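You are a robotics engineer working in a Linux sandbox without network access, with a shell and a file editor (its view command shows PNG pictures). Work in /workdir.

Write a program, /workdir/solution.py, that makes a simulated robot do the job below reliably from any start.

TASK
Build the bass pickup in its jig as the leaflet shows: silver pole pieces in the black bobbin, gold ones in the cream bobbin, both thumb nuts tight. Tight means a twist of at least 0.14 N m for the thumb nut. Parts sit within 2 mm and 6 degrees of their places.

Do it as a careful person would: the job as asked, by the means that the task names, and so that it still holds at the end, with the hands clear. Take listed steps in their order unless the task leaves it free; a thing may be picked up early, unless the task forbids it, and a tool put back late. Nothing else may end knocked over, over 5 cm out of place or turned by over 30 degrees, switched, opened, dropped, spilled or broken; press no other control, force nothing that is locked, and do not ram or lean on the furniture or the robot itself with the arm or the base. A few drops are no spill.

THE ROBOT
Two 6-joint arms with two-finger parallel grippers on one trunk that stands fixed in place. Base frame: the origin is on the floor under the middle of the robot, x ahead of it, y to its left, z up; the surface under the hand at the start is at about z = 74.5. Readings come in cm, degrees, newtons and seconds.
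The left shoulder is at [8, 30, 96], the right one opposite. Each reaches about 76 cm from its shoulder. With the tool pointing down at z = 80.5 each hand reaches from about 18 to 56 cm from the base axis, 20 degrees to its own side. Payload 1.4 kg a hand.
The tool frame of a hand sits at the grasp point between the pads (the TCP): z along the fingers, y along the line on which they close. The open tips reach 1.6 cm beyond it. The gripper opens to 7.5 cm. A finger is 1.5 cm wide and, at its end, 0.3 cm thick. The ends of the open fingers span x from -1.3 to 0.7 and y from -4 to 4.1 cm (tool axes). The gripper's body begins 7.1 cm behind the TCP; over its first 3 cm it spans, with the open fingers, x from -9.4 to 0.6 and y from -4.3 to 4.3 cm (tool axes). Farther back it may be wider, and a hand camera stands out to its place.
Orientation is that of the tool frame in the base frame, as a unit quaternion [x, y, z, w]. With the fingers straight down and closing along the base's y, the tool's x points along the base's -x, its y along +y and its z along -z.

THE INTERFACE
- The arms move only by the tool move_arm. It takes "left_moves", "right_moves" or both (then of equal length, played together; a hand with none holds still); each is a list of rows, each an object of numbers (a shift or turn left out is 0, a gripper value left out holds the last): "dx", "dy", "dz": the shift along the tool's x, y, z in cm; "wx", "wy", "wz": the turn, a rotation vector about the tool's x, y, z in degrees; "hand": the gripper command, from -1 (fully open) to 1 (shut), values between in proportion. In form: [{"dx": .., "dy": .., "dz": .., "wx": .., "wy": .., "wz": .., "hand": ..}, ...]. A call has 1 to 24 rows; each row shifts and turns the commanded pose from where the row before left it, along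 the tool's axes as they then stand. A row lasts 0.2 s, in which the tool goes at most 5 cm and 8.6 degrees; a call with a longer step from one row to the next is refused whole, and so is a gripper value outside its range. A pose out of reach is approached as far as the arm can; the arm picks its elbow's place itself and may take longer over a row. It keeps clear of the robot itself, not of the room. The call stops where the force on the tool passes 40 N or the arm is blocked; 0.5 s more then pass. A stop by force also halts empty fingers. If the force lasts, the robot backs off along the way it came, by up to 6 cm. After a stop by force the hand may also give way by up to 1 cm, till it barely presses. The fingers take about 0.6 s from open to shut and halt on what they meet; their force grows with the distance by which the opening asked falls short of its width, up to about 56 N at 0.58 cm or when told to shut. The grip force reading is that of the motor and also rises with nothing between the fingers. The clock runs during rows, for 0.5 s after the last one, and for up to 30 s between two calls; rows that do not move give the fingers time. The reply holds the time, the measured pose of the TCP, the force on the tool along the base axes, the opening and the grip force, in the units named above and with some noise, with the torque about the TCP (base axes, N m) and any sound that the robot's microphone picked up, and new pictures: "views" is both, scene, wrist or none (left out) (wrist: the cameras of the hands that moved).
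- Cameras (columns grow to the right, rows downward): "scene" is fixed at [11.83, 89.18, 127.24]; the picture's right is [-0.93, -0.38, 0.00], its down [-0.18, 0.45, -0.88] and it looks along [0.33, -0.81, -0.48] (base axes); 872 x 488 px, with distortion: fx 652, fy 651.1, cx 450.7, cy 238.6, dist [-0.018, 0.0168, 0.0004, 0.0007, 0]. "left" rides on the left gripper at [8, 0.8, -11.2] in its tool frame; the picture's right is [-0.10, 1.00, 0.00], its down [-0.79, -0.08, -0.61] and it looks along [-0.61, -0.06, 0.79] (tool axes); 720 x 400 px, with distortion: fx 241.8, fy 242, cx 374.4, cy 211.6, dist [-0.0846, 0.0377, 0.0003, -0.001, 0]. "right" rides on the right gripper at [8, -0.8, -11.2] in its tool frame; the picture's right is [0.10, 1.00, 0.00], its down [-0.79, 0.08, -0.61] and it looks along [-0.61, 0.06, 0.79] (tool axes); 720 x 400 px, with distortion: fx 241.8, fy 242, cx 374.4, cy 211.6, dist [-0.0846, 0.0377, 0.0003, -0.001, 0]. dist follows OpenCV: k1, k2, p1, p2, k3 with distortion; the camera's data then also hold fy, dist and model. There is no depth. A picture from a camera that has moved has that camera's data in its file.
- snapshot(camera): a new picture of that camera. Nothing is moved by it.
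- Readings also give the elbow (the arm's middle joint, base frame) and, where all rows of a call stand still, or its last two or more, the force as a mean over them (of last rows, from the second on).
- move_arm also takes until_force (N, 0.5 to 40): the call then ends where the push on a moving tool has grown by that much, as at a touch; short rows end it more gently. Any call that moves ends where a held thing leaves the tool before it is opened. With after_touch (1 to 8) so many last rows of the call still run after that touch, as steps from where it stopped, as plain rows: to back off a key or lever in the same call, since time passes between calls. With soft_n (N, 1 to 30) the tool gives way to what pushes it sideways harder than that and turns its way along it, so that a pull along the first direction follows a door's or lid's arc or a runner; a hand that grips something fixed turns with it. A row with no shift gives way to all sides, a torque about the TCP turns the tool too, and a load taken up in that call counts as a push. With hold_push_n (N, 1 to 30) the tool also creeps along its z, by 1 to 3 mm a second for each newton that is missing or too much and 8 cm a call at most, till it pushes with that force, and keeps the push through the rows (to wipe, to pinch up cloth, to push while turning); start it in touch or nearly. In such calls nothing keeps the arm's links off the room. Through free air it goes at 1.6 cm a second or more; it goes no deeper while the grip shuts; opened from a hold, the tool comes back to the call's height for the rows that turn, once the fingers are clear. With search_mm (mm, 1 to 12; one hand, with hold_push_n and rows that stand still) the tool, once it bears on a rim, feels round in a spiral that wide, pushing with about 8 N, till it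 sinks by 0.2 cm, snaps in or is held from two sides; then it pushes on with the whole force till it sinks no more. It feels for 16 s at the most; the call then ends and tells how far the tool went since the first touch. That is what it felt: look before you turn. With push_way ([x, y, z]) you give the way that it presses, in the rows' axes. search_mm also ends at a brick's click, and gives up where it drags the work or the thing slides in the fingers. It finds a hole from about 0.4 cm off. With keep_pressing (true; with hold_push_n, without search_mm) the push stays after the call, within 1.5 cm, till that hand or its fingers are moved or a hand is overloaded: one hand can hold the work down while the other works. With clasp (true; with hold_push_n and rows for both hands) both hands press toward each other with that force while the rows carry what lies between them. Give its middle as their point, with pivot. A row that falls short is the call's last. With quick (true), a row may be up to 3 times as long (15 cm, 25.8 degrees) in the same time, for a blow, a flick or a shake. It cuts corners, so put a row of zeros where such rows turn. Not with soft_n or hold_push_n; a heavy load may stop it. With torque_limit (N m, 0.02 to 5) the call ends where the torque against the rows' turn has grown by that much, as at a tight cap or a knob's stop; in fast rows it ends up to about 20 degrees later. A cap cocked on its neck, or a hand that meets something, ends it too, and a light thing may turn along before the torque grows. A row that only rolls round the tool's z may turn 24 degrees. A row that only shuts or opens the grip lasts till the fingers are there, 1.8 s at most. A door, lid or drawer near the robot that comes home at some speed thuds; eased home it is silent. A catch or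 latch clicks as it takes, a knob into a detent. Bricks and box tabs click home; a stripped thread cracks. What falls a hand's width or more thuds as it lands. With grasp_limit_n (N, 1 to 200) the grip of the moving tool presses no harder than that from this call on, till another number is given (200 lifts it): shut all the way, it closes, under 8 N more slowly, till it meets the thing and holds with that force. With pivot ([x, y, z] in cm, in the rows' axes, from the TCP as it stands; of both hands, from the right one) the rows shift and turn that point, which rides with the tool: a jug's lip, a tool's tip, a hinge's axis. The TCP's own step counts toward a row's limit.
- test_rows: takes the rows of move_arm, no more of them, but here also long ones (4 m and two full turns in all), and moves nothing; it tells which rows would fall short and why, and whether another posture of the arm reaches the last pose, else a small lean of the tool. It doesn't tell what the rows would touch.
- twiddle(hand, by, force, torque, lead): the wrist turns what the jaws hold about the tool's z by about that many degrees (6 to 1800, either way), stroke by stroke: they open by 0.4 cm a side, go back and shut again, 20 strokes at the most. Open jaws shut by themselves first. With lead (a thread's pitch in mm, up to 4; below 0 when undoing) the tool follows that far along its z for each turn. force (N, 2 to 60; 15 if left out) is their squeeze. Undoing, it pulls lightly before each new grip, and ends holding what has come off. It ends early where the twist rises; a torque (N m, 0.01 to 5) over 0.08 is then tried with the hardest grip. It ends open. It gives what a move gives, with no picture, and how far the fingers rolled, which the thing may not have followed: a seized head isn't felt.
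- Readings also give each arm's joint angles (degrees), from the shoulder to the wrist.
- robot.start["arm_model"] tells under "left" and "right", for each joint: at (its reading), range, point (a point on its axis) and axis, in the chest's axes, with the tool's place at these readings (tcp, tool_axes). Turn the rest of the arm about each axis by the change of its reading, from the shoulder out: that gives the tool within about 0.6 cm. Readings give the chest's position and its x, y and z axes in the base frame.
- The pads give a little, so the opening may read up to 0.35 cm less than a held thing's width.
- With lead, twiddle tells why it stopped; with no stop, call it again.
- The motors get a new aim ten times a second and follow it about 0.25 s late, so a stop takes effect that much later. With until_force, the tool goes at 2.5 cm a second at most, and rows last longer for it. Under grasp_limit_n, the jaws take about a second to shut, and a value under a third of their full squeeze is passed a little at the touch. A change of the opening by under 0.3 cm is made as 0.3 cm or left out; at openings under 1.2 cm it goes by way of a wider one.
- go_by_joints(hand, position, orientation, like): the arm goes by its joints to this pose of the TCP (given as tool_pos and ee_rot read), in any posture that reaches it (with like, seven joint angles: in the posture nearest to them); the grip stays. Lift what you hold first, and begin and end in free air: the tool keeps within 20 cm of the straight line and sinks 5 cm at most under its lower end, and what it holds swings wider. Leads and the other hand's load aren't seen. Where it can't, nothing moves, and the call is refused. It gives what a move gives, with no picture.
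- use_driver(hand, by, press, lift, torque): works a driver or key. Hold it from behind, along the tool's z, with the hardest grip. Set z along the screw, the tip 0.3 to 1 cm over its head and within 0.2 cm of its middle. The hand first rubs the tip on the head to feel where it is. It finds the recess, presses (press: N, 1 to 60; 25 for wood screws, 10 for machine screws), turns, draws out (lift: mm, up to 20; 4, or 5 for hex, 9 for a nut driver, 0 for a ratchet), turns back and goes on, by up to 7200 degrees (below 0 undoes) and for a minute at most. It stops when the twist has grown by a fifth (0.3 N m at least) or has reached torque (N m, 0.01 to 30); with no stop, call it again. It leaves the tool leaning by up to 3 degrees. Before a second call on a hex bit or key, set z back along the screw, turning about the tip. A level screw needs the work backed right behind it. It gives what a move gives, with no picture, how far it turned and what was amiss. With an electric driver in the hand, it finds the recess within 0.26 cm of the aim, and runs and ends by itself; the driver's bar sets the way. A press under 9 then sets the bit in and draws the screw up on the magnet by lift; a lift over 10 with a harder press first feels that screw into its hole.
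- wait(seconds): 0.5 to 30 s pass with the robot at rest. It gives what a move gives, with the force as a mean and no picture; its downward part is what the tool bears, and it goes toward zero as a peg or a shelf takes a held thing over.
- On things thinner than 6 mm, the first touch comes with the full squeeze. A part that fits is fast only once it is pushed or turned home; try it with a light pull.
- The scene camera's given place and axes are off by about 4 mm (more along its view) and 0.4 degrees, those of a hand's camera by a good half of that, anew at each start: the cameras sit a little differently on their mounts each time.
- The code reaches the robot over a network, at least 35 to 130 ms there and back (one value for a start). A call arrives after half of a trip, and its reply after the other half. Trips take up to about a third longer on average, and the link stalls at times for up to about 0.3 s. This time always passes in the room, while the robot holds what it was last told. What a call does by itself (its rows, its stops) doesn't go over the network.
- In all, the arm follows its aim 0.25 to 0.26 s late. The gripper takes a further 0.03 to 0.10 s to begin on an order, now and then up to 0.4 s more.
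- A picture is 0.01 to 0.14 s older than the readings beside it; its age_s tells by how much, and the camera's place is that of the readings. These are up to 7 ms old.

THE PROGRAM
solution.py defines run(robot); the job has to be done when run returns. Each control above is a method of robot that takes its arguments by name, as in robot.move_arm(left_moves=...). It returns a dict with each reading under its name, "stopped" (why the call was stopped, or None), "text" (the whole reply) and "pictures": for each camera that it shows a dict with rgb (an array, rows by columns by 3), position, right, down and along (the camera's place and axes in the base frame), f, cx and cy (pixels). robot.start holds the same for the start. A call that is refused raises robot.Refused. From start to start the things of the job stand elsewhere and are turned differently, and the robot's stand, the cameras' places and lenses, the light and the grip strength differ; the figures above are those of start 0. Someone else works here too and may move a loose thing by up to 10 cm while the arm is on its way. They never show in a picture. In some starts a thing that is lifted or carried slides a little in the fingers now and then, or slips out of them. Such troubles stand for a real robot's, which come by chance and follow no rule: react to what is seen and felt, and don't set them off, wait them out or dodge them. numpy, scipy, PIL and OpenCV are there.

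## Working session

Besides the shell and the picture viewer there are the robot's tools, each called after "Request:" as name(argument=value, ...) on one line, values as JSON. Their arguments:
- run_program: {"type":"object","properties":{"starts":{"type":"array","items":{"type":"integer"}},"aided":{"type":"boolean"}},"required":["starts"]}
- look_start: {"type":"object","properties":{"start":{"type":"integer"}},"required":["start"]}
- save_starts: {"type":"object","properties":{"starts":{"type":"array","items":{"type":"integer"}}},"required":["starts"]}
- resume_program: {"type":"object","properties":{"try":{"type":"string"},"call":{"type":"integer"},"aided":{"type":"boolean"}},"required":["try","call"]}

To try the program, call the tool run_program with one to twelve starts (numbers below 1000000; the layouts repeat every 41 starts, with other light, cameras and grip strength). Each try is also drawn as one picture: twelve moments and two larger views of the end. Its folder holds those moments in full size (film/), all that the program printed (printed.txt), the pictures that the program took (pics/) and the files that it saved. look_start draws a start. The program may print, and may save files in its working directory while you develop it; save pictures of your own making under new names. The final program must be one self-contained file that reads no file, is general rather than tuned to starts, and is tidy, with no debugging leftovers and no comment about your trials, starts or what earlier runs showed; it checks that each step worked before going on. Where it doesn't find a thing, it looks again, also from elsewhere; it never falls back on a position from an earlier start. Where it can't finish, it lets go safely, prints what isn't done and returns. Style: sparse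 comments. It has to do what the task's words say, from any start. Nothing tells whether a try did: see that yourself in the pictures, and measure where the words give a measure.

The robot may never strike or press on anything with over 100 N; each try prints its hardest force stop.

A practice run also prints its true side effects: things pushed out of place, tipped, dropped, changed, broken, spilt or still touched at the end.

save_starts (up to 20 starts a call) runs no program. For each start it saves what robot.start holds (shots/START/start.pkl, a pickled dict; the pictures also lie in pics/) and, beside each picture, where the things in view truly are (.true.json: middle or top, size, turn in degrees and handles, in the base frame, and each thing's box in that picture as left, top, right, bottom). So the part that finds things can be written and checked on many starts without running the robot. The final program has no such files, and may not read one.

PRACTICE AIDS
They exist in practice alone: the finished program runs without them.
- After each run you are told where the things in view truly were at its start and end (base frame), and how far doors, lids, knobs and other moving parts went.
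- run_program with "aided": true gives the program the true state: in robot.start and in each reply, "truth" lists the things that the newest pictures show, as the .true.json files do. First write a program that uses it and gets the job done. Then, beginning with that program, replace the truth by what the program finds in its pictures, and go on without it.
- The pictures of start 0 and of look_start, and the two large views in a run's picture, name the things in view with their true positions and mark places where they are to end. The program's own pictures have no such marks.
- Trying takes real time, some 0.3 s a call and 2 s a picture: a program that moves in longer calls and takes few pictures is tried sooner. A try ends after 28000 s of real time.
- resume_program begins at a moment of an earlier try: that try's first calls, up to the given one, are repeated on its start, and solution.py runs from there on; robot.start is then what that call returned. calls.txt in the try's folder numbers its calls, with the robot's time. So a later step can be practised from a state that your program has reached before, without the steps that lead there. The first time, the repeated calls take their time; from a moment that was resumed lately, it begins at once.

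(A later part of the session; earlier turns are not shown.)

```bash
cd /workdir; cat src/board.py src/arm.py src/shapes.py
```

```text
from edges import *

# The work frame lies on the felt in the middle of the board, with x toward the leaflet.
FELT_HEIGHT, TABLE, PLATE = 75.4, -0.9, 2.3
BOARD = ((-13.5, -31.0, TABLE), (13.5, 31.0, 0.0))
RACKS = [((-7.5, 11.5, 0.0), (-4.5, 28.5, 0.8)), ((-7.5, -29.1, 0.0), (-4.5, -11.5, 0.8))]
JIG, JIG_RIM = ((-4.41, -8.52, 0.0), (4.41, 8.52, 2.05)), ((-4.02, -8.03, 1.6), (4.02, 8.03, PLATE))
FLAT_EDGES = np.concatenate([rectangle(-13.09, 13.09, -30.58, 30.58, 0.0, -1, 0.6), rectangle(-13.02, -11.19, -7.5, 7.5, 0.0)])
RACK_HOLES = np.concatenate([circle((-6.0, s * (14 + 4.2 * k), 0.8), 0.516, 10) for s in (1, -1) for k in range(4)])


def board_edges(view, reach):
    """Points of the board's model, and the places and normals of their edges in the picture."""
    eye = view.T[:3, 3]
    E = np.concatenate([FLAT_EDGES, box_outline(eye, *RACKS[0]), box_outline(eye, *RACKS[1]), box_outline(eye, *JIG, 0.28, 0.25),
                        box_outline(eye, *JIG_RIM, 0.0, 0.25)])
    beyond = E[:, 0] + 0.15 * E[:, 2]
    E = E[~np.any([hits_box(eye, beyond, lo, hi, 5) for lo, hi in RACKS + [JIG, JIG_RIM]], 0)]
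    found = []
    for edges, gate in [(E, felt_border)] + [(RACK_HOLES, hole_border)] * (reach < 5):
        uv, n, ok = in_picture(view, edges)
        if ok.any():
            off, contrast = seek(view, uv[ok], n[ok], reach, gate)
            found.append(np.c_[edges[ok, 0], uv[ok] + off[:, None] * n[ok], n[ok]][contrast > 0])
    found = np.concatenate(found) if found else np.zeros((0, 7))
    return found[:, :3], found[:, 3:5], found[:, 5:]


def shifted(T, x):
    return frame(rot(x[:3]) @ T[:3, :3], T[:3, 3] + x[3:6])


def fit_camera(view, spread, reach, measure=board_edges):
    """Moves the view onto the measured edges. Gives the change (turn, shift, zoom), its covariance and the edges that agree."""
    start, zoom, prior = view.T, view.f, np.linalg.inv(spread)
    x, H, agree = np.zeros(7), prior, 0

    def place(x):
        view.T, view.f = shifted(start, x), zoom * (1 + x[6] / 100)

    reaches = [r for r in (45, 32, 22, 15, 10, 7, 4.5) if r < 1.4 * reach] + [3, 2]
    for r in reaches:
        P, q, n = measure(view, r)
        if len(P) < 8:
            continue

        def misses(x):
            place(x)
            return ((view.project(P) - q) * n).sum(1)

        for scale in (0.5, 0.3, 0.2, 0.2):
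            e = misses(x)
            J = np.stack([misses(x + d) - e for d in 0.01 * np.eye(7)], 1) / 0.01
            w = 1 / (1 + (e / (scale * r)) ** 2) / max(1.0, r / 2)
            H = J.T @ (J * w[:, None]) + prior
            x = x - np.linalg.solve(H, J.T @ (w * e) + prior @ x)
        agree = int((np.abs(misses(x)) < 0.6).sum())
    return x, np.linalg.inv(H), agree


def find_board(view):
    """The work frame in the base frame, from the green felt in a picture; None if it is not there."""
    gx, gy = np.meshgrid(np.arange(-5.0, 115.0, 0.5), np.arange(-95.0, 95.0, 0.5))
    uv = view.project(np.stack([gx, gy, 0 * gx + FELT_HEIGHT], -1), view.given)
    c = view.sample(view.img, uv)
    seen = (uv > 0).all(-1) & (uv < [view.w, view.h]).all(-1)
    felt, wood = np.float32(is_felt(c) & seen), np.float32(is_wood(c) & seen)
    kx, ky = np.meshgrid(np.arange(-37.0, 37.1, 0.5), np.arange(-37.0, 37.1, 0.5))
    best = (0.0,)

    def share(mask, region):
        return cv2.filter2D(mask, -1, np.float32(region / region.sum()), borderType=cv2.BORDER_CONSTANT)

    for yaw in range(-90, 90, 3):
        a = math.radians(yaw)
        d = np.maximum(np.abs(kx * math.cos(a) + ky * math.sin(a)) - 13.1, np.abs(ky * math.cos(a) - kx * math.sin(a)) - 30.6)
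        score = share(felt, d < 0) * share(wood, (d > 0) & (d < 3)) ** 2 * (np.hypot(gx, gy) < 85)
        k = np.argmax(score)
        best = max(best, (score.flat[k], yaw, gx.flat[k], gy.flat[k]))
    if best[0] < 0.08:
        return None
    fits, zoom = [], view.f
    for yaw in (best[1], best[1] + 180):
        view.T, view.f = inv(frame(rot([0, 0, yaw]), (*best[2:], FELT_HEIGHT))) @ view.given, zoom
        agree = fit_camera(view, np.diag([1, 1, 3, 3, 3, 1, 0.3]) ** 2, 30)[2]
        fits.append((agree, view.T, view.f))
    agree, view.T, view.f = max(fits, key=lambda fit: fit[0])
    B = view.given @ inv(view.T)
    return frame(rot([0, 0, rotvec(B[:3, :3])[2]]), (*B[:2, 3], FELT_HEIGHT)) if agree > 120 else None
from board import *

# A finger's outline as its camera sees it (tool axes, y from the pad outward).
FINGER = np.array([(0.825, 1.664, -4.2), (0.74, 0.629, -1.481), (0.717, 0.16, 1.219), (0.602, -0.055, 1.29), (-0.379, -0.072, 1.24),
                   (-1.572, -0.094, -0.206), (-3.648, 0.045, -2.523)])
JOINT_AXES = (2, 1, 1, 1, 0, 2)
SMALLEST_STEP = np.array([0.03, 0.04, 0.06, 0.08, 0.1, 0.3])
JITTER = np.array([0.05, 0.1, 0.08, 0.12, 0.12, 0.15])
FULL_OPENING = 7.5


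def finger_edges(width):
    out = []
    for s in (1, -1):
        Y = (FINGER + [0, width / 2, 0]) * [1, s, 1]
        ways = [(0, s, 0)] * 2 + [(0.6, 0, 0.8)] + [(0, -s, 0)] * 3
        out += [segment(a, b, way, 0.25) for a, b, way in zip(Y, Y[1:], ways)]
    return np.concatenate(out)


def finger_border(inner, outer):
    top = inner.max(-1)
    return (np.ptp(inner, axis=-1) < 0.3 * top + 8) & (top < 110) & (outer.sum(-1) > 1.25 * inner.sum(-1))


def gravity_torques(hand, q):
    T, chain = forward(hand, q, True)
    p = [link[:3, 3] for link in chain]
    masses = [((p[1] + p[2]) / 2, 1.3, 1), ((p[2] + p[3]) / 2, 1.0, 2), (p[4], 0.7, 3), (move(T, [-4.4, 0, -11]), 0.9, 5)]
    return np.array([sum(np.cross(c - p[j], [0, 0, -0.0981 * m]) @ chain[j][:3, JOINT_AXES[j]] for c, m, last in masses if j <= last)
                     for j in range(6)])


def twist(T, origin):
    """The turn and shift, in outer axes, that take origin to T."""
    return np.r_[rotvec(T[:3, :3] @ origin[:3, :3].T), T[:3, 3] - origin[:3, 3]]


class Arm:
    """One arm. A Kalman filter learns from the pictures where the hand truly is for given readings.

    Its state: base (6), joint zeros (6), joint sag (6), joint play (6), camera mount (6), passing joint errors (6), zoom.
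    """

    def __init__(self, robot, hand, board):
        self.robot, self.hand, self.board = robot, hand, board
        self.q, self.slack = None, np.zeros(6)
        self.passing = np.array([0.12, 0.12, 0.15, 0.2, 0.25, 0.25])
        self.x = np.r_[np.zeros(12), 0, 0.1, 0.1, 0.7, 0.7, 0, np.zeros(19)]
        self.P = np.diag(np.r_[0.2, 0.2, 0.5, 0.8, 0.8, 0.4, [2.5] * 6, 0, 0.1, 0.15, 0.5, 0.8, 0, 0.1, 0.03, 0.03, 0.05, 0.15, 0.15,
                               [0.4] * 3, [0.4] * 3, self.passing, 0.7] ** 2)
        self.take(robot.start)
        self.command, self.lag = None, np.array([0.3, 1.05, 0.5, 0.4, 0.5, 0.42])
        self.given_mount = inv(self.read) @ View(robot.start["pictures"][hand]).given
        self.mount, self.mount_spread = self.given_mount.copy(), np.diag([0.15, 0.15, 0.15, 0.45, 0.25, 0.5, 0.001]) ** 2

    def take(self, reply):
        self.reply, self.width = reply, reply[self.hand + "_grip_width"]
        s, a = SIDE[self.hand], reply[self.hand + "_joint angles"]
        q = np.array([-s * a[0], a[1], a[3], a[4], s * (a[5] - 90), s * a[6]])
        T, chain = forward(self.hand, q, True)
        J = np.radians([np.cross(link[:3, k], T[:3, 3] - link[:3, 3]) for link, k in zip(chain, JOINT_AXES)]).T
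        q = q + J.T @ np.linalg.solve(J @ J.T + 0.04 * np.eye(3), reply[self.hand + "_tool_pos"] - T[:3, 3])
        self.read = forward(self.hand, q)
        if self.q is not None:
            self.slack = np.clip(self.slack + (q - self.q) / 0.25, -1, 1)
            keep = np.ones(37)
            keep[30:36] = np.exp(-np.linalg.norm(q - self.q) / 40 - np.abs(q - self.q).clip(0, 1) / 8)
            self.x, self.P = self.x * keep, self.P * np.outer(keep, keep)
            self.P[30:36, 30:36] += np.diag(self.passing ** 2 * (1 - keep[30:36] ** 2))
        self.q = q

    def camera_at(self, q, x=None, torques=None):
        x = self.x if x is None else x
        torques = gravity_torques(self.hand, q) if torques is None else torques
        T = forward(self.hand, q + x[6:12] + x[12:18] * torques + x[18:24] * self.slack + x[30:36])
        return frame(rot(x[:3]), x[3:6]) @ inv(self.board) @ T @ self.given_mount @ frame(rot(x[24:27]), x[27:30])

    def tool_at(self, q):
        return self.camera_at(q) @ inv(self.mount)

    @property
    def pose(self):
        return self.tool_at(self.q)

    def reading_for(self, T):
        """The read pose at which the tool is truly at T."""
        read = self.board @ T
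        for _ in range(4):
            read = read @ inv(self.tool_at(joints(self.hand, read)[0])) @ T
        return read

    def strain(self, T):
        """How awkward the arm's posture is with the tool at these poses; inf where it cannot get."""
        x = self.x
        hand = self.mount @ inv(self.given_mount @ frame(rot(x[24:27]), x[27:30]))
        q, stretch = joints(self.hand, self.board @ inv(frame(rot(x[:3]), x[3:6])) @ T @ hand)
        q = q - x[6:12] - x[12:18] * gravity_torques(self.hand, [0, 45, 70, 45, 0, 0])
        spare = np.minimum(q - JOINT_LOW, JOINT_HIGH - q)[..., [0, 1, 3, 4, 5]].min(-1)
        cost = np.maximum(stretch - 45.5, 0) ** 2 / 6 + np.maximum(1 - spare / 12, 0) ** 2 * 2 + np.maximum(q[..., 2] - 140, 0) / 15
        return np.where((stretch < LONGEST) & (spare > 0) & (q[..., 2] < JOINT_HIGH[2]), cost, np.inf)

    def look(self, picture=None):
        """Takes a picture and learns the hand's place from the board in it."""
        view = View(picture or self.robot.snapshot(camera=self.hand)["pictures"][self.hand])
        torques = gravity_torques(self.hand, self.q)
        view.T, view.f = self.camera_at(self.q), view.f * (1 + self.x[36] / 100)
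        H = np.zeros((7, 37))
        H[:6] = np.stack([twist(self.camera_at(self.q, self.x + d, torques), view.T) for d in 0.01 * np.eye(37)], 1) / 0.01
        H[6, 36] = 1
        S = H @ self.P @ H.T + np.diag([0.03, 0.03, 0.03, 0.01, 0.01, 0.01, 0.01]) ** 2
        doubt = math.sqrt(np.trace(S[:3, :3])) * 4.2 + math.sqrt(np.trace(S[3:6, 3:6])) * 10
        change, spread, view.agree = fit_camera(view, S, max(2 * doubt, 10))
        view.spread, view.change = spread, change
        K = self.P @ H.T @ np.linalg.inv(S)
        self.x, self.P = self.x + K @ change, self.P - K @ (S - spread) @ K.T
        left = twist(view.T, self.camera_at(self.q))
        self.x = self.x + K @ np.r_[left, 0]
        if self.width > FULL_OPENING - 0.1:
            self.find_fingers(view)
        view.tool = view.T @ inv(self.mount)
        view.hands = [(view.tool, self.width)]
        return view

    def find_fingers(self, view):
        def measure(view, reach):
            E = finger_edges(self.width)
            uv, n, ok = in_picture(view, E)
            off, contrast = seek(view, uv, n, reach, finger_border)
            ok &= contrast > 0
            return E[ok, 0], (uv + off[:, None] * n)[ok], n[ok]

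        seen, zoom, view.T = view.T, view.f, self.mount
        _, spread, agree = fit_camera(view, self.mount_spread, 60 * math.sqrt(self.mount_spread[5, 5]), measure)
        if agree > 45:
            self.mount, self.mount_spread = view.T, spread + np.diag([0.01] * 6 + [0]) ** 2
        view.T, view.f = seen, zoom

    def play(self, commands, openings={}, **options):
        """Sends commanded poses (base frame) as rows, with openings by their numbers. Gives the reason if the call was stopped."""
        rows, last = [], self.command
        for number, T in enumerate(commands):
            d = twist(T, last)
            n = max(1, math.ceil(max(np.linalg.norm(d[:3]) / 8.3, np.linalg.norm(d[3:]) / 4.8)))
            for k in range(n):
                step = inv(shifted(last, d * k / n)) @ shifted(last, d * (k + 1) / n)
                rows.append(dict(zip(("dx", "dy", "dz", "wx", "wy", "wz"), np.r_[step[:3, 3], rotvec(step[:3, :3])].tolist())))
            if number in openings:
                rows[-1]["hand"] = float(np.clip(1 - 2 * openings[number] / FULL_OPENING, -1, 1))
            last = T
        for k in range(0, len(rows), 24):
            self.take(self.robot.move_arm(**{self.hand + "_moves": rows[k:k + 24]}, **options))
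            if self.reply["stopped"]:
                stopped = self.reply["stopped"]
                self.sync()
                return stopped
        self.command = last
        if max(joints(self.hand, T)[1] for T in commands) > LONGEST - 0.2:
            self.sync()
        return None

    def sync(self):
        """Makes the commanded pose known again."""
        self.command = self.read
        self.take(self.robot.go_by_joints(hand=self.hand, position=self.read[:3, 3].tolist(),
                                          orientation=Rotation.from_matrix(self.read[:3, :3]).as_quat().tolist()))

    def follow(self, path, free=True, **options):
        """Leads the joints through the readings in path, each commanded ahead by what its friction holds it back."""
        lead = np.clip((joints(self.hand, self.command)[0] - self.q) / self.lag, -1, 1)
        lead = np.where(np.abs(path[-1] - self.q) < SMALLEST_STEP, 0, lead)
        commands, last, start = [], self.q, self.q
        for q in path:
            lead, last = np.clip(lead + (q - last) / SMALLEST_STEP * 2 * (np.abs(np.array(path) - start).max(0) > SMALLEST_STEP), -1, 1), q
            commands.append(forward(self.hand, q + lead * self.lag))
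        stopped = self.play(commands, **options)
        if free and not stopped and np.abs(last - self.q).max() > 4:
            self.sync()
            return "the arm fell short"
        if free and not stopped and last[2] > 50:
            short = np.clip(last - self.q, -0.5, 0.5) * (np.abs(lead) > 0.99) * (np.abs(self.q - start) > 1.0)
            self.lag = np.clip(self.lag + 0.15 * short * lead, 0.1, 2.0)
        return stopped

    def joints_for(self, T):
        return np.clip(joints(self.hand, self.reading_for(T))[0], JOINT_LOW - 1, JOINT_HIGH + 1)

    def line(self, T, step=1.5, **options):
        start = self.pose
        d = twist(T, start)
        n = max(1, math.ceil(max(np.linalg.norm(d[:3]) / (4 * step), np.linalg.norm(d[3:]) / step)))
        return self.follow([self.joints_for(shifted(start, d * k / n)) for k in range(1, n + 1)], **options)

    def sunk(self, q, point, height):
        """The joints q with the shoulder turned till a point of the tool is at this height."""
        q, step = q.copy(), np.array([0, 0.1, 0, 0, 0, 0])
        for _ in range(2):
            a, b = (move(self.tool_at(p), point)[2] for p in (q, q + step))
            q += step * (height - a) / (b - a)
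        return q

    def sink(self, point, height):
        """Moves by the shoulder alone, so that the other joints stay where their friction holds them."""
        goal = self.sunk(self.q, point, height)
        n = 1 + int(abs(move(self.pose, point)[2] - height) / 0.3)
        return self.follow([self.q + (goal - self.q) * (k + 1) / n for k in range(n)], free=False)

    def aim(self, points, goals, tolerance=0.04, tries=10):
        """Inches a few joints till sinking will bring the points of the tool onto their goals. Gives the miss that is left."""
        points, goals = np.atleast_2d(points), np.atleast_2d(goals)
        middle, height, extra = points.mean(0), goals[:, 2].mean(), np.zeros(6)

        def entry(q):
            return move(self.tool_at(self.sunk(q, middle, height)), points)[:, :2].ravel()

        for k in range(tries + 1):
            if not 0.12 < move(self.pose, middle)[2] - height < 1.0:
                self.sink(middle, height + 0.5)
            miss = goals[:, :2].ravel() - entry(self.q)
            worst = np.linalg.norm(miss.reshape(-1, 2), axis=1).max()
            if worst < tolerance or k == tries:
                return worst
            J = np.stack([entry(self.q + 0.1 * step) - entry(self.q) for step in np.eye(6)], 1) / 0.1
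            rise = np.array([move(self.tool_at(self.q + 0.1 * step) - self.pose, middle)[2] for step in np.eye(6)]) / 0.1
            lever, plans = np.linalg.norm(J, axis=0) / math.sqrt(len(points)), []
            for chosen in ([5, 2], [5, 3], [0, 2], [0, 3], [5, 0]) if len(points) == 1 else ([0, 2, 5], [0, 3, 5], [0, 2, 4], [0, 3, 4]):
                d = np.zeros(6)
                d[chosen] = np.linalg.lstsq(J[:, chosen], miss, rcond=None)[0]
                d *= np.abs(d) * lever > 0.6 * tolerance
                plans.append((np.linalg.norm(miss - J @ d) + (d != 0) @ (JITTER * lever) + 0.2 * abs(rise @ d) + 0.02 * np.abs(d).sum(), d))
            d, before = min(plans, key=lambda plan: plan[0])[1], self.q
            command = self.q + d + np.sign(d) * (0.5 + extra) * self.lag
            command[1] -= 0.4 * (k % 2)
            self.play([forward(self.hand, command)])
            extra = np.where((self.q - before) * d < 0.3 * d ** 2, extra + 0.2, 0)
            note("    aim %.2f" % worst, d, self.q - before)

    def grip(self, width, force=200):
        return self.play([self.command], {0: width}, grasp_limit_n=force)
from arm import *
from scipy.spatial import ConvexHull


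def lattice(*axes):
    return np.stack(np.meshgrid(*axes, indexing="ij"), -1).reshape(-1, len(axes))


class Prism:
    """An upright prism with a rounded rectangle for its section."""

    def __init__(self, hx, hy, r, z0, z1, bevel=0.0, step=0.3):
        self.core, self.r, self.z0, self.z1, self.bevel = np.array([hx - r, hy - r]), r, z0, z1, bevel
        P, N, n = [], [], max(2, round(r * 1.57 / min(step, 0.45 * r)))
        corners = self.core * [(1, 1), (-1, 1), (-1, -1), (1, -1), (1, 1)]
        for k in range(4):
            for a in np.pi / 2 * (k + (np.arange(n) + 0.5) / n):
                N.append((math.cos(a), math.sin(a)))
                P.append(corners[k])
            m = round(np.linalg.norm(corners[k + 1] - corners[k]) / step)
            for t in (np.arange(m) + 0.5) / max(m, 1):
                N.append((-math.sin(np.pi / 2 * k), math.cos(np.pi / 2 * k)))
                P.append(corners[k] + t * (corners[k + 1] - corners[k]))
        self.normal = np.c_[N, np.zeros(len(N))]
        self.rim = np.c_[P, np.zeros(len(N))] + r * self.normal
        self.points = np.concatenate([self.rim + [0, 0, z0], self.rim + [0, 0, z1]])

    def across(self, P):
        d = np.abs(P[..., :2]) - self.core
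        return np.linalg.norm(np.maximum(d, 0), axis=-1) + np.minimum(d.max(-1), 0) - self.r

    def distance(self, P):
        a, b = self.across(P), np.maximum(self.z0 - P[..., 2], P[..., 2] - self.z1)
        return np.hypot(np.maximum(a, 0), np.maximum(b, 0)) + np.minimum(np.maximum(a, b), 0)

    def outline(self, eye, creases=False):
        """The silhouette, and with creases the rim between the side and the end that faces the eye."""
        facing = ((eye - self.rim) * self.normal).sum(1) > 0
        along = self.normal[:, [1, 0, 2]] * [-1, 1, 0]
        out = []
        for z, s in ((self.z0, -1), (self.z1, 1)):
            rim, slant = self.rim + [0, 0, z], unit(self.normal + [0, 0, s])
            grazing = unit(np.cross(along, eye - rim))
            grazing *= np.sign((grazing * slant).sum(1))[:, None]
            core = rim - self.bevel * (self.normal + [0, 0, s])
            on = facing != ((eye[2] - z) * s > 0)
            out.append(np.stack([core + self.bevel * grazing, along, slant], 1)[on])
            if creases and unit(eye - [0, 0, z])[2] * s > 0.25:
                out.append(np.stack([core + self.bevel * self.normal, along, self.normal], 1)[facing & ~on])
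        if self.z1 - self.z0 > 0.5:
            for corner in np.unique(self.core * [(1, 1), (-1, 1), (-1, -1), (1, -1)], axis=0):
                d = eye[:2] - corner
                for s in (1, -1):
                    a = math.atan2(d[1], d[0]) + s * math.acos(self.r / max(np.linalg.norm(d), self.r))
                    n = np.array([math.cos(a), math.sin(a)])
                    if (n * corner >= 0).all():
                        p = corner + self.r * n
                        out.append(segment((*p, self.z0), (*p, self.z1), (*n, 0), 0.2))
        return np.concatenate(out)

    def skin(self, step):
        """Points of the surface, each with its outward normal times its share of the area."""
        half, height = self.core + self.r, self.z1 - self.z0
        n = np.maximum(np.round(2 * half / step), 3)
        cap = lattice(*((np.arange(k) + 0.5) / k * 2 * h - h for k, h in zip(n, half)))
        cap = cap[self.across(cap) < 0]
        area = (4 * half.prod() - (4 - np.pi) * self.r ** 2) / len(cap)
        rows = [(*p, z, 0, 0, s * area) for p in cap for z, s in ((self.z0, -1), (self.z1, 1))]
        gap = np.linalg.norm(np.roll(self.rim, 1, 0) - np.roll(self.rim, -1, 0), axis=1) / 2
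        along, levels = np.cumsum(gap), max(1, round(height / step))
        count = max(8, round(along[-1] / step))
        for level in range(levels):
            for k in np.searchsorted(along, (np.arange(count) + 0.25 + level % 2 / 2) / count * along[-1]):
                rows.append((*self.rim[k, :2], self.z0 + (level + 0.5) / levels * height, *self.normal[k] * along[-1] * height / count / levels))
        return np.array(rows)

    def hides(self, eye, P):
        d = unit(eye - P)
        dz = np.where(np.abs(d[:, 2]) < 1e-6, 1e-6, d[:, 2])
        t = np.sort(np.clip((np.array([self.z0 + 0.01, self.z1 - 0.01]) - P[:, 2:]) / dz[:, None], 0, 2 * (self.core.max() + self.r) + 1), 1)
        steps = t[:, :1] + (t[:, 1:] - t[:, :1]) * np.linspace(0, 1, 8)
        return (t[:, 1] > t[:, 0]) & (self.across(P[:, None] + steps[..., None] * d[:, None]).min(1) < -0.02)


class Shape:
    def __init__(self, name, solids, holes=(), creases=False):
        self.name, self.solids = name, solids
        self.holes = [(circle(c, r, 12, -1), np.sign(side)) for c, r, side in holes]
        self.creases = creases
        self.points = np.concatenate([s.points for s in solids])
        self.size = np.ptp(self.points, axis=0)
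        self.radius = np.linalg.norm(self.points, axis=1).max()
        skin = np.concatenate([s.skin(0.3 + 0.08 * self.radius) for s in solids])
        self.skin = skin[np.min([s.distance(skin[:, :3] + 0.05 * unit(skin[:, 3:])) for s in solids], 0) > 0]

    def distance(self, P):
        return np.min([s.distance(P) for s in self.solids], 0)

    def edges(self, eye):
        """The edges that an eye at this place sees."""
        E = [s.outline(eye, self.creases and k == 0) for k, s in enumerate(self.solids)]
        E += [h for h, side in self.holes if unit(eye - h[0, 0])[2] * side > 0.25]
        E = np.concatenate(E)
        if len(self.solids) > 1:
            E = E[~np.any([s.hides(eye, E[:, 0]) for s in self.solids], 0)]
        return E


HOLE_ROW, ROW, STUD = (-2.85, -0.95, 0.95, 2.85), 1.19, 6.05
POLE = Shape("pole", [Prism(0.46, 0.46, 0.46, -1.1, 1.1, 0.14)], creases=True)
NUT = Shape("nut", [Prism(1.06, 1.06, 1.06, 0.51, 1.5, 0.04), Prism(0.48, 0.48, 0.48, -1.24, 0.51), Prism(0.72, 0.72, 0.72, -1.49, -1.24)],
            [((0, 0, -1.49), 0.2, -1)], creases=True)
BOBBIN = Shape("bobbin", [Prism(1.11, 4.41, 0.63, -0.67, 0.67)], [((0, y, 0.67 * s), 0.49, s) for y in HOLE_ROW for s in (1, -1)], creases=True)
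COVER = Shape("cover", [Prism(2.7, 4.88, 0.2, -1.0, 1.08, 0.05), Prism(0.9, 6.9, 0.22, -1.0, -0.74)],
              [((x, y, 1.08), 0.51, 1) for y in HOLE_ROW for x in (ROW, -ROW)] + [((0, y, -0.74), 0.26, 1) for y in (STUD, -STUD)])
STUD_POST = Shape("stud", [Prism(0.2, 0.2, 0.2, -0.65, 0.65, 0.08)])
RAILS_AT = Shape("rails", [Prism(2.5, 4.6, 0.05, -0.1, 0.35)]), frame(None, (0, 0, PLATE))


def hull_planes(points):
    return np.unique(ConvexHull(points).equations.round(4), axis=0)


FINGER_SOLID = np.array([(x, y, z) for x, t, z in ((0.65, 0.3, 1.6), (-0.6, 0.3, 1.6), (-1.9, 0.4, 0), (0.7, 1.7, -4.2), (0.7, 2.7, -6.5),
                                                    (-3.9, 0.6, -2.3), (-9.4, 1.5, -5.5), (-9.4, 2.7, -7)) for y in (0, t)])
FINGER_PLANES = hull_planes(np.r_[FINGER, FINGER[3:] + [0, 0.25, 0], [(0.8, 2.8, -6.5), (0.8, 0.3, -6.5), (-9, 0.3, -6.5)]])
BODY_PLANES = hull_planes([(x, y, z) for x in (-9.4, 0.8) for y in (-6.6, 6.6) for z in (-6.0, -10.0)])


def behind(planes, eye, P, grow=0.0):
    """Whether the convex solid lies between the eye and each point."""
    a, b = planes[:, :3] @ eye + planes[:, 3] - grow, P @ planes[:, :3].T + planes[:, 3] - grow
    t = a / np.where(np.abs(a - b) < 1e-9, 1e-9, a - b)
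    near, far = np.where(a > b, t, 0).max(1), np.where(a < b, t, 1).min(1)
    return (np.maximum(near, 0) < np.minimum(far, 1)) & ~((a > 0) & (b > 0)).any(1)


def behind_hand(tool_pose, width, eye, P, grow=0.08):
    back = inv(tool_pose)
    eye, P = move(back, eye), move(back, P)
    hidden = behind(BODY_PLANES, eye, P)
    for s in (1, -1):
        hidden |= behind(FINGER_PLANES, eye * [1, s, 1] - [0, width / 2, 0], P * [1, s, 1] - [0, width / 2, 0], grow)
    return hidden


def visible_edges(shape, T, view, others=()):
    eye = view.T[:3, 3]
    E = shape.edges(move(inv(T), eye))
    W = np.stack([move(T, E[:, 0]), E[:, 1] @ T[:3, :3].T, E[:, 2] @ T[:3, :3].T], 1)
    uv, n, ok = in_picture(view, W)
    for tool_pose, width in view.hands:
        ok &= ~behind_hand(tool_pose, width, eye, W[:, 0])
    for lo, hi in RACKS + [BOARD, JIG]:
        ok &= ~hits_box(eye, W[:, 0] + [0, 0, 0.1], lo, hi)
    for other, at in others:
        back = inv(at)
        for solid in other.solids:
            ok &= ~solid.hides(move(back, eye), move(back, W[:, 0]))
    return E[ok, 0], uv[ok], n[ok]


def edge_scores(shape, poses, views, others=()):
    """How well each pose lies on edges in the views; the first pose decides which edges are in sight."""
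    total = np.zeros(len(poses))
    for view in views:
        P, _, n = visible_edges(shape, poses[0], view, others)
        if len(P):
            every = slice(None, None, 1 + len(P) // 120)
            uv, n = view.project(np.float32(placed(poses, P[every]))), 1.3 * n[every]
            step = np.linalg.norm(view.sample(view.img, uv + n) - view.sample(view.img, uv - n), axis=-1)
            total += (step / (step + 15)).mean(1) * len(P)
    return total


def fit_part(shape, T, spread, views, reach, others=()):
    """Moves a part's pose onto its edges in the views. Gives the pose, its covariance and the share of edges found.

    The spread is over turns and shifts along the outer axes; reach is how far off the pose may be, in cm.
    """
    prior, x, share = np.linalg.inv(spread), np.zeros(6), 0.0
    H = prior
    for r in [r for r in (1.0, 0.65, 0.42, 0.28, 0.18) if r < 1.25 * reach] + [0.12, 0.1]:
        found, total = [], 0
        for view in views:
            P, uv, n = visible_edges(shape, shifted(T, x), view, others)
            if len(P):
                pixels = max(1.5, r * view.f[0] / np.linalg.norm(T[:3, 3] - view.T[:3, 3]))
                off, contrast = seek(view, uv, n, pixels, least=5.0)
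                on = contrast > 0
                found.append((view, P[on], (uv + off[:, None] * n)[on], n[on], contrast[on] / (contrast[on] + 10), pixels))
                total += len(P)
        if sum(len(f[1]) for f in found) < 6:
            return shifted(T, x), spread, 0.0

        def misses(x):
            at = shifted(T, x)
            return np.concatenate([((view.project(move(at, P)) - q) * n).sum(1) for view, P, q, n, _, _ in found])

        trust = np.concatenate([f[4] for f in found])
        pixels = np.concatenate([np.full(len(f[1]), f[5]) for f in found])
        for scale in (0.6, 0.35, 0.25):
            e = misses(x)
            J = np.stack([misses(x + d) - e for d in 0.002 * np.eye(6)], 1) / 0.002
            w = trust / (1 + (e / (scale * pixels)) ** 2) / np.maximum(1.0, pixels / 2)
            H = J.T @ (J * w[:, None]) + prior
            x = x - np.linalg.solve(H, J.T @ (w * e) + prior @ x)
        share = (trust * np.exp(-(misses(x) / 0.7) ** 2)).sum() / total
    return shifted(T, x), np.linalg.inv(H), share
```

```bash
cd /workdir; cat src/room.py src/detect.py src/plan.py
```

```text
from shapes import *


def raised(T, dz):
    return frame(None, (0, 0, dz)) @ T


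# Sections of a finger: z, back edge, thickness.
FINGER_SECTIONS = [(1.6, -0.6, 0.3), (1.2, -0.9, 0.34), (0.8, -1.25, 0.4), (0.4, -1.6, 0.46), (0.0, -1.9, 0.52), (-0.6, -2.4, 0.62),
                   (-1.3, -3.05, 0.75), (-2.3, -3.9, 1.1), (-3.3, -5.0, 1.5), (-4.2, -6.2, 1.85), (-5.5, -9.4, 2.4)]
SECTIONS = np.array(FINGER_SECTIONS).T
FINGER_POINTS = np.array([(x, y, z) for z, back, thick in FINGER_SECTIONS for x in np.linspace(0.65, back, 4)
                          for y in (0.0, 0.3 + (thick - 0.3) * (1 - 0.6 * (0.65 - x) / (0.65 - back)))])
TIP_POINTS = np.array([(x, s * np.interp(-z, -SECTIONS[0], SECTIONS[2]), z) for z in np.arange(1.6, -0.3, -0.15) for s in (1, -1)
                       for x in np.linspace(0.65, np.interp(-z, -SECTIONS[0], SECTIONS[1]), 3)])
BODY_POINTS = np.concatenate([lattice(np.linspace(-9.4, 0.7, 6), np.linspace(-4.3, 4.3, 6), [-7.0, -10.0]),
                              lattice([-14.0, -9.0, -4.4, -1.4], [-3.0, 0.0, 3.0], [-14.0, -17.0, -20.0]),
                              lattice([7.4, 9.0, 10.7], [-2.1, -0.7, 0.7, 2.1], [-10.3, -13.2]), lattice([2.0, 3.5, 5.0, 6.5], [0.0], [-11.0])])


def finger_points(*widths):
    return np.concatenate([(FINGER_POINTS + [0, w / 2, 0]) * [1, s, 1] for w in widths for s in (1, -1)])


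BEAM = ((-20.0, -44.5, 70.0), (14.6, 44.5, 86.6))
POSTS = [((-1.0, y - 7, 70.0), (13.0, y + 7, 104.0)) for y in (30, -30)]


def support(x, y):
    """The height of the table, the board and its fittings."""
    z = np.full(np.shape(x), TABLE, np.float32)
    for lo, hi in [BOARD] + RACKS + [JIG, JIG_RIM]:
        z[(x > lo[0]) & (x < hi[0]) & (y > lo[1]) & (y < hi[1])] = hi[2]
    return z


class Room:
    """Height maps of all that the hands must keep clear of, grown sideways by each of MARGINS."""

    CELL, CORNER, MARGINS = 0.125, np.array([-60.0, -75.0]), (0.14, 0.4, 1.0)

    def __init__(self, board):
        x, y = np.meshgrid(*(np.arange(c, -c, self.CELL) for c in self.CORNER), indexing="ij")
        bx, by = move(board, np.stack([x, y, 0 * x], -1)).transpose(2, 0, 1)[:2]
        leaflet = np.clip(2.0 * (x - 17.6) + TABLE, TABLE, 27.0) * (np.abs(y) < 33)
        shirt = np.clip(1.3 * (12.0 - np.hypot(x - 1.0, y - 52.0)) + TABLE, TABLE, 8.8)
        beam = np.where((bx < BEAM[1][0]) & (np.abs(by) < BEAM[1][1]), BEAM[1][2] - FELT_HEIGHT, TABLE)
        posts = np.where((np.hypot(bx - 6, np.abs(by) - 30) < 6.5) | (np.hypot(bx + 4, by) < 6), 50.0, TABLE)
        piano = np.where((y < -58) & (x > -6), 30.0, TABLE)
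        self.fixed = np.float32(np.max([support(x, y), np.where(leaflet > 0, leaflet, TABLE), shirt, beam, posts, piano], 0))
        self.update([])

    def update(self, things):
        z = self.fixed.copy()
        for shape, T in things:
            for solid in shape.solids:
                P = move(T, solid.points)
                cells = np.int32(np.round((P[:, 1::-1] - self.CORNER[::-1]) / self.CELL))
                lo = np.maximum(cells.min(0), 0)
                patch = z[lo[1]:cells[:, 1].max() + 1, lo[0]:cells[:, 0].max() + 1]
                if patch.size:
                    mask = cv2.fillConvexPoly(np.zeros(patch.shape, np.uint8), cv2.convexHull(cells - lo), 1) > 0
                    patch[mask] = np.maximum(patch[mask], P[:, 2].max())
        sizes = [2 * round(m / self.CELL) + 1 for m in self.MARGINS]
        self.maps = [cv2.dilate(z, cv2.getStructuringElement(cv2.MORPH_ELLIPSE, (n, n))) for n in sizes]

    def gaps(self, T, P, levels):
        """For poses T, the least height of the points P over the maps of these levels."""
        W = P @ np.swapaxes(T[..., :3, :3], -1, -2) + T[..., None, :3, 3]
        cell = np.clip(np.rint((W[..., :2] - self.CORNER) / self.CELL).astype(int), 0, np.array(self.fixed.shape) - 1)
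        return [(W[..., 2] - self.maps[k][cell[..., 0], cell[..., 1]]).min(-1) for k in levels]

    def crowding(self, T, width, spare, least=0.04):
        """What it costs that hands at poses T, shut on this width or opened by spare, are near something; inf if they touch."""
        tight, = self.gaps(T, finger_points(width, width + spare), [0])
        easy, = self.gaps(T, finger_points(width + 2 * spare), [1])
        body, = self.gaps(T, BODY_POINTS, [2])
        return np.where((tight > least) & (body > 0.6 + 2 * least), 1.0 * (easy < 0) + np.maximum(0.2 - tight, 0) * 3 + np.maximum(2 - body, 0), np.inf)

    def clearance(self, T, width, load=None):
        return self.gaps(T, np.concatenate([finger_points(width), BODY_POINTS] + ([] if load is None else [load])), [2])[0]
from room import *


def ray_image(view):
    u, v = np.meshgrid(np.arange(-4.5, view.w + 8, 8), np.arange(-4.5, view.h + 8, 8))
    d = np.float32(view.rays(np.stack([u, v], -1))).reshape(*u.shape, 3)
    return cv2.resize(d, None, fx=8, fy=8, interpolation=cv2.INTER_LINEAR)[8:8 + view.h, 8:8 + view.w]


def grown(mask, pixels):
    return cv2.dilate(np.uint8(mask), cv2.getStructuringElement(cv2.MORPH_ELLIPSE, (2 * pixels + 1,) * 2)) > 0


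def local_median(view, mask, size):
    """The median colour of the masked pixels round each pixel; the others are set to a checker that leaves it unchanged."""
    small, mask = view.img[1::3, 1::3], mask[1::3, 1::3]
    checker = 255 * (np.indices(mask.shape).sum(0) % 2)
    out = cv2.medianBlur(np.uint8(np.where(mask[..., None], small, checker[..., None])), size)
    out[cv2.blur(np.float32(mask), (size, size)) < 0.06] = np.median(small[mask], 0) if mask.any() else 0
    return cv2.resize(np.float32(out), (view.w, view.h))


def foreground(view, board):
    """How surely each pixel shows a loose thing, and whether that can be told there."""
    d, eye = ray_image(view), np.float32(view.T[:3, 3])
    table, felt, rack = (eye + d * ((z - eye[2]) / np.minimum(d[..., 2:], -0.05)) for z in (TABLE, 0.0, RACKS[0][1][2]))
    x, y = felt[..., 0], np.abs(felt[..., 1])
    on_board, on_rack = hits_box(eye, table, *BOARD, 2), hits_box(eye, table, *RACKS[0], 2) | hits_box(eye, table, *RACKS[1], 2)
    on_felt = (np.abs(x) < 13.09) & (y < 30.58) & ~on_rack
    label = (x > -13.05) & (x < -11.15) & (y < 7.55)
    holes = (np.hypot(rack[..., 0] + 6, (np.abs(rack[..., 1]) - 11.9) % 4.2 - 2.1) < 0.55) & on_rack
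    hand = np.zeros(d.shape[:2], bool)
    for tool_pose, width in view.hands:
        hidden = behind_hand(tool_pose, width, eye, table[1::3, 1::3].reshape(-1, 3)).reshape(table[1::3, 1::3].shape[:2])
        hand |= grown(cv2.resize(np.uint8(hidden), (view.w, view.h), interpolation=cv2.INTER_NEAREST), 3)
    hidden = hand | (d[..., 2] > -0.2) | (np.abs(table[..., :2]) > (42, 50)).any(-1) | (table[..., 0] > 21) & (np.abs(table[..., 1]) < 33)
    for lo, hi in [BEAM] + POSTS:
        hidden |= grown(hits_box(np.float32(move(board, eye)), np.float32(move(board, table)), lo, hi, 1.05), 4)
    wood = is_wood(view.img)
    hue = (view.img[..., 2] + 10) / (view.img[..., 0] + 10)
    hue /= np.median(hue[wood & ~hidden & ~on_felt]) if (wood & ~hidden & ~on_felt).any() else 0.5
    brass = (hue < 0.62) & ~hidden
    unknown = grown(label | holes | hits_box(eye, table, *JIG, 2) | hits_box(eye, table, *JIG_RIM, 2), 2) | hidden
    unknown |= grown((table[..., 0] > 16.5) & (np.abs(table[..., 1]) < 33) & (hue > 1.2), 2)
    here, odd = np.log(view.img + 10), np.full(d.shape[:2], 99.0, np.float32)
    for mask, plain, slack in ((~on_board, wood, 1.0), (on_felt, is_felt(view.img), 1.0), (on_rack, wood, 1.3),
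                               (on_board & ~on_felt & ~on_rack, wood, 2.0)):
        change = here - np.log(local_median(view, mask & plain & ~unknown, 31) + 10)
        light = change.mean(-1)
        measure = np.sqrt((np.maximum(light, 0) / 0.3) ** 2 + (np.minimum(light, 0) / 0.65) ** 2
                          + ((change[..., 0] - change[..., 1]) / 0.16) ** 2 + ((change[..., 2] - change[..., 1]) / 0.2) ** 2) / slack
        odd = np.where(grown(mask, 1), np.minimum(odd, measure), odd)
    loose = np.maximum(odd ** 4 / (1 + odd ** 4), brass & unknown)
    return cv2.morphologyEx(loose, cv2.MORPH_OPEN, np.ones((3, 3))), ~unknown | brass


def silhouette(shape, T, view):
    mask = np.zeros((view.h, view.w), np.uint8)
    for solid in shape.solids:
        uv = view.project(move(T, solid.points))
        if (uv > -2000).all():
            cv2.fillConvexPoly(mask, cv2.convexHull(np.int32(np.round(uv * 8))), 1, shift=3)
    return mask > 0


def resting(shape, rest, x):
    """Poses at x, y, heading and tilt (two angles), each let down until it touches; a tilt that nothing props is taken back."""
    shares = np.array([1.0, 0.8, 0.5, 0.0] if x[:, 3:].any() else [0.0])
    tilts = (shares[:, None, None] * np.c_[x[:, 3:], 0 * x[:, 0]]).reshape(-1, 3)
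    x = np.tile(x, (len(shares), 1))
    T = np.tile(np.eye(4), (len(x), 1, 1))
    T[:, :3, :3] = (Rotation.from_rotvec(x[:, 2:3] * [0, 0, 1], True) * Rotation.from_rotvec(tilts, True)).as_matrix() @ rest
    T[:, :2, 3] = x[:, :2]
    points = np.r_[shape.points, shape.skin[:, :3]]
    P = placed(np.float32(T), np.float32(points[(points @ rest.T)[:, 2] < 0.1][::2]))
    inner = P[..., :2] + 0.15 * unit(x[:, None, :2] - P[..., :2]) * (np.abs(tilts).max(1) < 10)[:, None, None]
    T[:, 2, 3] = (support(inner[..., 0], inner[..., 1]) - P[..., 2]).max(1)
    T = T.reshape(len(shares), -1, 4, 4)
    return T[np.argmax(np.diff(T[..., 2, 3], axis=0, append=99) > 0, 0), np.arange(T.shape[1])]


class Evidence:
    """What the views show of loose things that are not yet accounted for."""

    def __init__(self, views, board):
        self.views, self.maps = views, []
        for view in views:
            loose, known = foreground(view, board)
            near = np.minimum((25 * ray_image(view)[..., 2] / view.T[2, 3]) ** 2, 1)
            near[[0, -1]], near[:, [0, -1]] = 0, 0
            self.maps.append(np.float32(np.dstack([loose * known * near, known * near])))

    def explain(self, shape, T):
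        for view, loose in zip(self.views, self.maps):
            loose[grown(silhouette(shape, T, view), 2)] = 0

    def at(self, k, P):
        view = self.views[k]
        return view.sample(self.maps[k], view.pixels(np.float32(P - view.T[:3, 3]) @ np.float32(view.T[:3, :3])))

    def peaks(self, height, radius, count):
        """Places where a thing of this size may lie."""
        cell = max(0.2, radius / 4)
        x, y = np.meshgrid(np.arange(-36, 21, cell), np.arange(-48, 48, cell))
        P = np.dstack([x, y, support(x, y) + height])
        sums = sum(self.at(k, P) for k in range(len(self.views)))
        layer = sums[..., 0] / (sums[..., 1] + 0.3) * (P[..., 2] < height + 1)
        size = radius / cell
        blob = np.dot(np.dstack([cv2.GaussianBlur(layer, (0, 0), k * size, borderType=cv2.BORDER_CONSTANT) for k in (0.6, 2)]), np.float32([1, -0.8]))
        top = (blob == cv2.dilate(blob, np.ones((int(3 * size) | 1,) * 2))) & (blob > 0.04) & (x < 17.5) & (np.hypot(x - 1, y - 52) > 13)
        return P[top][np.argsort(-blob[top])[:count], :2]

    def best_views(self, centre, count):
        around = centre + lattice([-1, 0, 1], [-1, 0, 1], [0])
        worth = np.array([(self.at(k, around)[:, 1].mean() + 0.02) * unit(view.T[:3, 3] - centre)[2] * in_sight(view, around).mean()
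                          for k, view in enumerate(self.views)])
        return [k for k in np.argsort(-worth)[:count] if worth[k] > 0]

    def cover(self, shape, T, chosen, grow=0.0):
        """For poses T, the loose and the judged area inside the silhouettes."""
        scale = 1 + 2 * grow / shape.size
        P, N, sums = placed(T, shape.skin[:, :3] * scale), (shape.skin[:, 3:] * scale.prod() / scale) @ np.swapaxes(T[:, :3, :3], 1, 2), 0
        for k in chosen:
            eye = self.views[k].T[:3, 3]
            facing = (N * unit(eye - P)).sum(-1)
            if P[..., 2].min() < 0:
                facing *= ~hits_box(eye, P, *BOARD, 0.995)
            sums = sums + self.at(k, P) * np.maximum(facing, 0)[..., None]
        if shape is POLE and not grow and T[0, 2, 2] > 0.9:
            # The side of a silver pole mirrors what it stands on, so it counts only if it shows.
            side = shape.skin[:, 5] == 0
            sums[:, side] *= ((sums[:, side] @ [1, -0.6]).sum(1) > 0)[:, None, None]
        return sums.sum(1)

    def search(self, shape, rest, tilt, seed, known, rng):
        """The best pose near seed, first by silhouettes and then by edges, and how good it is."""
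        chosen = self.best_views(np.r_[seed, 0.5], 7)
        if not chosen:
            return 0.0, None
        spread = np.array([0.3 * shape.radius, 0.3 * shape.radius, 25, tilt, tilt])
        x = np.r_[seed, 0, 0, 0] + rng.normal(size=(400, 5)) * spread * [1, 1, 15, 1, 1]
        for _ in range(9):
            T = resting(shape, rest, x)
            sums = self.cover(shape, T, chosen)
            loose, judged = sums.T
            score = loose - 0.45 * judged
            best = np.argsort(-score)[:8]
            spread = spread * 0.7
            x = np.r_[x[best], x[np.repeat(best, 10)] + rng.normal(size=(80, 5)) * spread]
        if score[best[0]] < 0.1:
            return 0.0, None
        views, x = [self.views[k] for k in chosen[:6]], x[0]
        fits = [T[best[0]]]
        if shape is not POLE:
            spread, x = np.array([0.1 * shape.radius, 0.1 * shape.radius, 6, 0.7 * tilt, 0.7 * tilt]), x[None]
            for count in (800, 300, 150, 80):
                x = np.r_[x, x[rng.integers(len(x), size=count)] + rng.normal(size=(count, 5)) * spread]
                T = resting(shape, rest, x)
                x, spread = x[np.argsort(-edge_scores(shape, T, views, known))[:6]], spread / 2
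            fits.append(resting(shape, rest, x)[0])
        spread = np.diag([0.5 + tilt / 8, 0.5 + tilt / 8, 6, 0.25, 0.25, 0.05]) ** 2
        T, _, share = max((fit_part(shape, T, spread, views, 0.3, known) for T in fits), key=lambda fit: fit[2])
        inside, snug, wide = (self.cover(shape, T[None], chosen, grow)[0] for grow in (0.0, 0.1, 0.6))
        full, around = inside[0] / (inside[1] + 0.1), (wide - snug)[0] / (abs(wide - snug)[1] + 1)
        return share + 0.3 * (full - np.clip(around, 0, 1)), T

    def colour(self, shape, T):
        """Tells the two kinds of pole and bobbin apart by their median colour against the table's."""
        samples = []
        for k in self.best_views(T[:3, 3], 5):
            view = self.views[k]
            P, N = move(T, 0.85 * shape.skin[:, :3] + 0.15 * shape.skin[:, :3] * np.abs(unit(shape.skin[:, 3:]))), unit(shape.skin[:, 3:]) @ T[:3, :3].T
            on = ((N * unit(view.T[:3, 3] - P)).sum(1) > 0.15) & in_sight(view, P) & (np.abs(shape.skin[:, 5]) > 0 if shape is BOBBIN else N[:, 2] > 0.5)
            if on.any():
                samples.append((view.sample(view.img, view.project(P[on])) + 5) / (np.median(view.img[is_wood(view.img)], 0) + 5))
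        c = np.median(np.concatenate(samples), 0) if samples else np.ones(3)
        return c[2] / c[0] if shape is POLE else c[1]

    def find(self, shape, count, known):
        """The likeliest places of so many parts of this shape."""
        rng = np.random.default_rng(0)
        candidates = [self.search(shape, rest, tilt, seed, known, rng) for rest, height, radius, tilt in RESTS[shape.name]
                      for seed in self.peaks(height, radius, 2 * count + 3)]
        found = []
        for quality, T in sorted((c for c in candidates if c[0] > 0.3), key=lambda c: -c[0]):
            clash = any(overlap(shape, T, *other) for other in known + [(shape, at) for at in found])
            DEBUG.append((shape, quality, T, clash, len(found) < count))  # dev
            if quality > 0.45 and len(found) < count and not clash:
                found.append(T)
                self.explain(shape, T)
        return found


DEBUG = []  # dev
UPRIGHT, LYING = np.eye(3), rot([0, 90, 0])
# How each part may rest: its turn, the height and size of its trace, and how far it may tilt.
RESTS = {"cover": [(UPRIGHT, 1.2, 3.0, 6)], "bobbin": [(UPRIGHT, 0.9, 2.2, 18), (LYING, 1.2, 2.0, 5)],
         "nut": [(LYING, 1.1, 0.9, 15), (UPRIGHT, 2.3, 0.9, 0)], "pole": [(UPRIGHT, 2.15, 0.45, 0), (LYING, 0.5, 0.55, 10)]}


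def overlap(shape, T, other, at):
    P = move(inv(at) @ T, 0.8 * shape.skin[:, :3])
    return np.min([s.distance(P) for s in other.solids]) < -0.1


def in_sight(view, P):
    uv = view.project(P)
    seen = (uv > 2).all(1) & (uv < [view.w - 3, view.h - 3]).all(1)
    for tool_pose, width in view.hands:
        seen &= ~behind_hand(tool_pose, width, view.T[:3, 3], P)
    return seen
from detect import *


def turns(axis, angles):
    return np.array([frame(rot(np.multiply(axis, a))) for a in angles])


def on_pad(P):
    """Whether points (tool axes) lie on the inner face of a finger."""
    return (P[..., 2] < 1.6) & (P[..., 2] > -1.5) & (P[..., 0] < 0.65) & (P[..., 0] > np.interp(-P[..., 2], -SECTIONS[0], SECTIONS[1]))


class Grasps:
    """Ways to hold a part: tool poses in its frame with their widths and costs, and the turns that leave it looking the same."""

    def __init__(self, rows, alike):
        self.poses, self.widths, self.costs = (np.array(column) for column in zip(*rows))
        self.alike = alike


def round_grasps(width, span, heights, deepest, leans):
    """The pads lie along the axis, between the ends of span; the tips reach no more than deepest past it if the part lies."""
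    axis = np.outer(np.linspace(*span, 40), [0, 0, 1])
    for lean in leans:
        R = tool(0, lean)
        pad, way = R @ [0, 0, 1.05], np.sign(lean)
        past = (way * (FINGER_POINTS @ R.T - pad)[:, 0]).max()
        for back in [0.0] + [past - deepest] * int(20 < abs(lean) < 160 and past > deepest + 0.05):
            for height in heights:
                G = frame(R, np.array([-way * back, 0, height]) - pad)
                touch = on_pad(move(inv(G), axis)).mean() * (span[1] - span[0])
                if touch > 0.45:
                    yield G, width, 2.5 * max(1.0 - touch, 0) + back


def box_grasps(across, bottom, top, floor, offsets, turn=np.eye(3)):
    """The pads close across the width. If they slant, one pad takes the upper edge and the other's tip the side."""
    for lean, side, offset in lattice(np.arange(-45, 46, 7.5), [0, 8, -8, 15, -15], offsets):
        R, a = rot([0, side, 0]) @ tool(90, lean), math.radians(abs(side))
        width = across * math.cos(a) + (across * math.sin(a) + 0.4) * math.tan(a)
        tips = finger_points(width) @ R.T
        lowest = max(min(top - (across * math.sin(a) + 0.4) / math.cos(a), bottom + floor), bottom + 0.1)
        pad = R @ [0, 0, 1.2]
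        G = frame(R, (-(R @ [0, 0, 1.4])[0], offset - pad[1], lowest - tips[:, 2].min()))
        yield frame(turn) @ G, width, abs(lean) / 60 + (side / 9) ** 2 + (offset / 2.2) ** 2


SPINS, HALF_TURN = turns([0, 0, 1], range(0, 360, 10)), turns([0, 0, 1], (0, 180))
BOTH_ENDS = turns([0, 1, 0], (0, 180))
GRASPS = {"pole": Grasps(round_grasps(0.95, (-1.0, 1.0), (-0.1, 0.3, 0.6, 0.9, 1.2), 0.38, range(-90, 91, 5)), (BOTH_ENDS[:, None] @ SPINS).reshape(-1, 4, 4)),
          "nut": Grasps(round_grasps(2.15, (0.5, 1.5), (0.9, 1.2, 1.5), 0.8, range(-175, 181, 5)), SPINS),
          "bobbin": Grasps(box_grasps(2.2, -0.65, 0.65, 0.35, (0, 1.5, -1.5, 3, -3)), (BOTH_ENDS[:, None] @ HALF_TURN).reshape(-1, 4, 4)),
          "cover": Grasps(box_grasps(5.35, -1.0, 1.0, 0.6, (0, 1.5, -1.5, 3, -3)), HALF_TURN)}
BY_FACES = Grasps(box_grasps(1.3, -1.1, 1.1, 1.3, (0, 1.5, -1.5), LYING), GRASPS["bobbin"].alike)


def all_costs(arm, room, grasps, at, spare=0.7, least=0.04):
    """The costs and the tool's poses for a part at this pose, by the part's turns and the grasps."""
    T = at @ grasps.alike[:, None] @ grasps.poses
    cost = np.where((T[..., 2, 2] < -0.4) & (np.abs(T[..., 2, 1]) < 0.75), 0.0, np.inf)
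    on = np.isfinite(cost)
    sight = unit(placed(T[on], arm.mount[None, :3, 3])[:, 0] - at[:3, 3])[:, 2]
    cost[on] = arm.strain(T[on]) + 3 * T[on][:, 2, 1] ** 2 + 2 * np.maximum(T[on][:, 2, 2] + 0.85, 0) + 3 * np.maximum(0.7 - sight, 0) ** 2
    for width in np.unique(grasps.widths):
        on = (cost < 12) & (grasps.widths == width)
        if on.any():
            cost[on] += room.crowding(T[on], width, spare, least)
    return np.where(cost < 12, cost, np.inf), T


def reach_costs(*args, **options):
    """The least cost of each grasp, and the tool's pose for it."""
    cost, T = all_costs(*args, **options)
    best = cost.argmin(0), np.arange(cost.shape[1])
    return cost[best], T[best]
```

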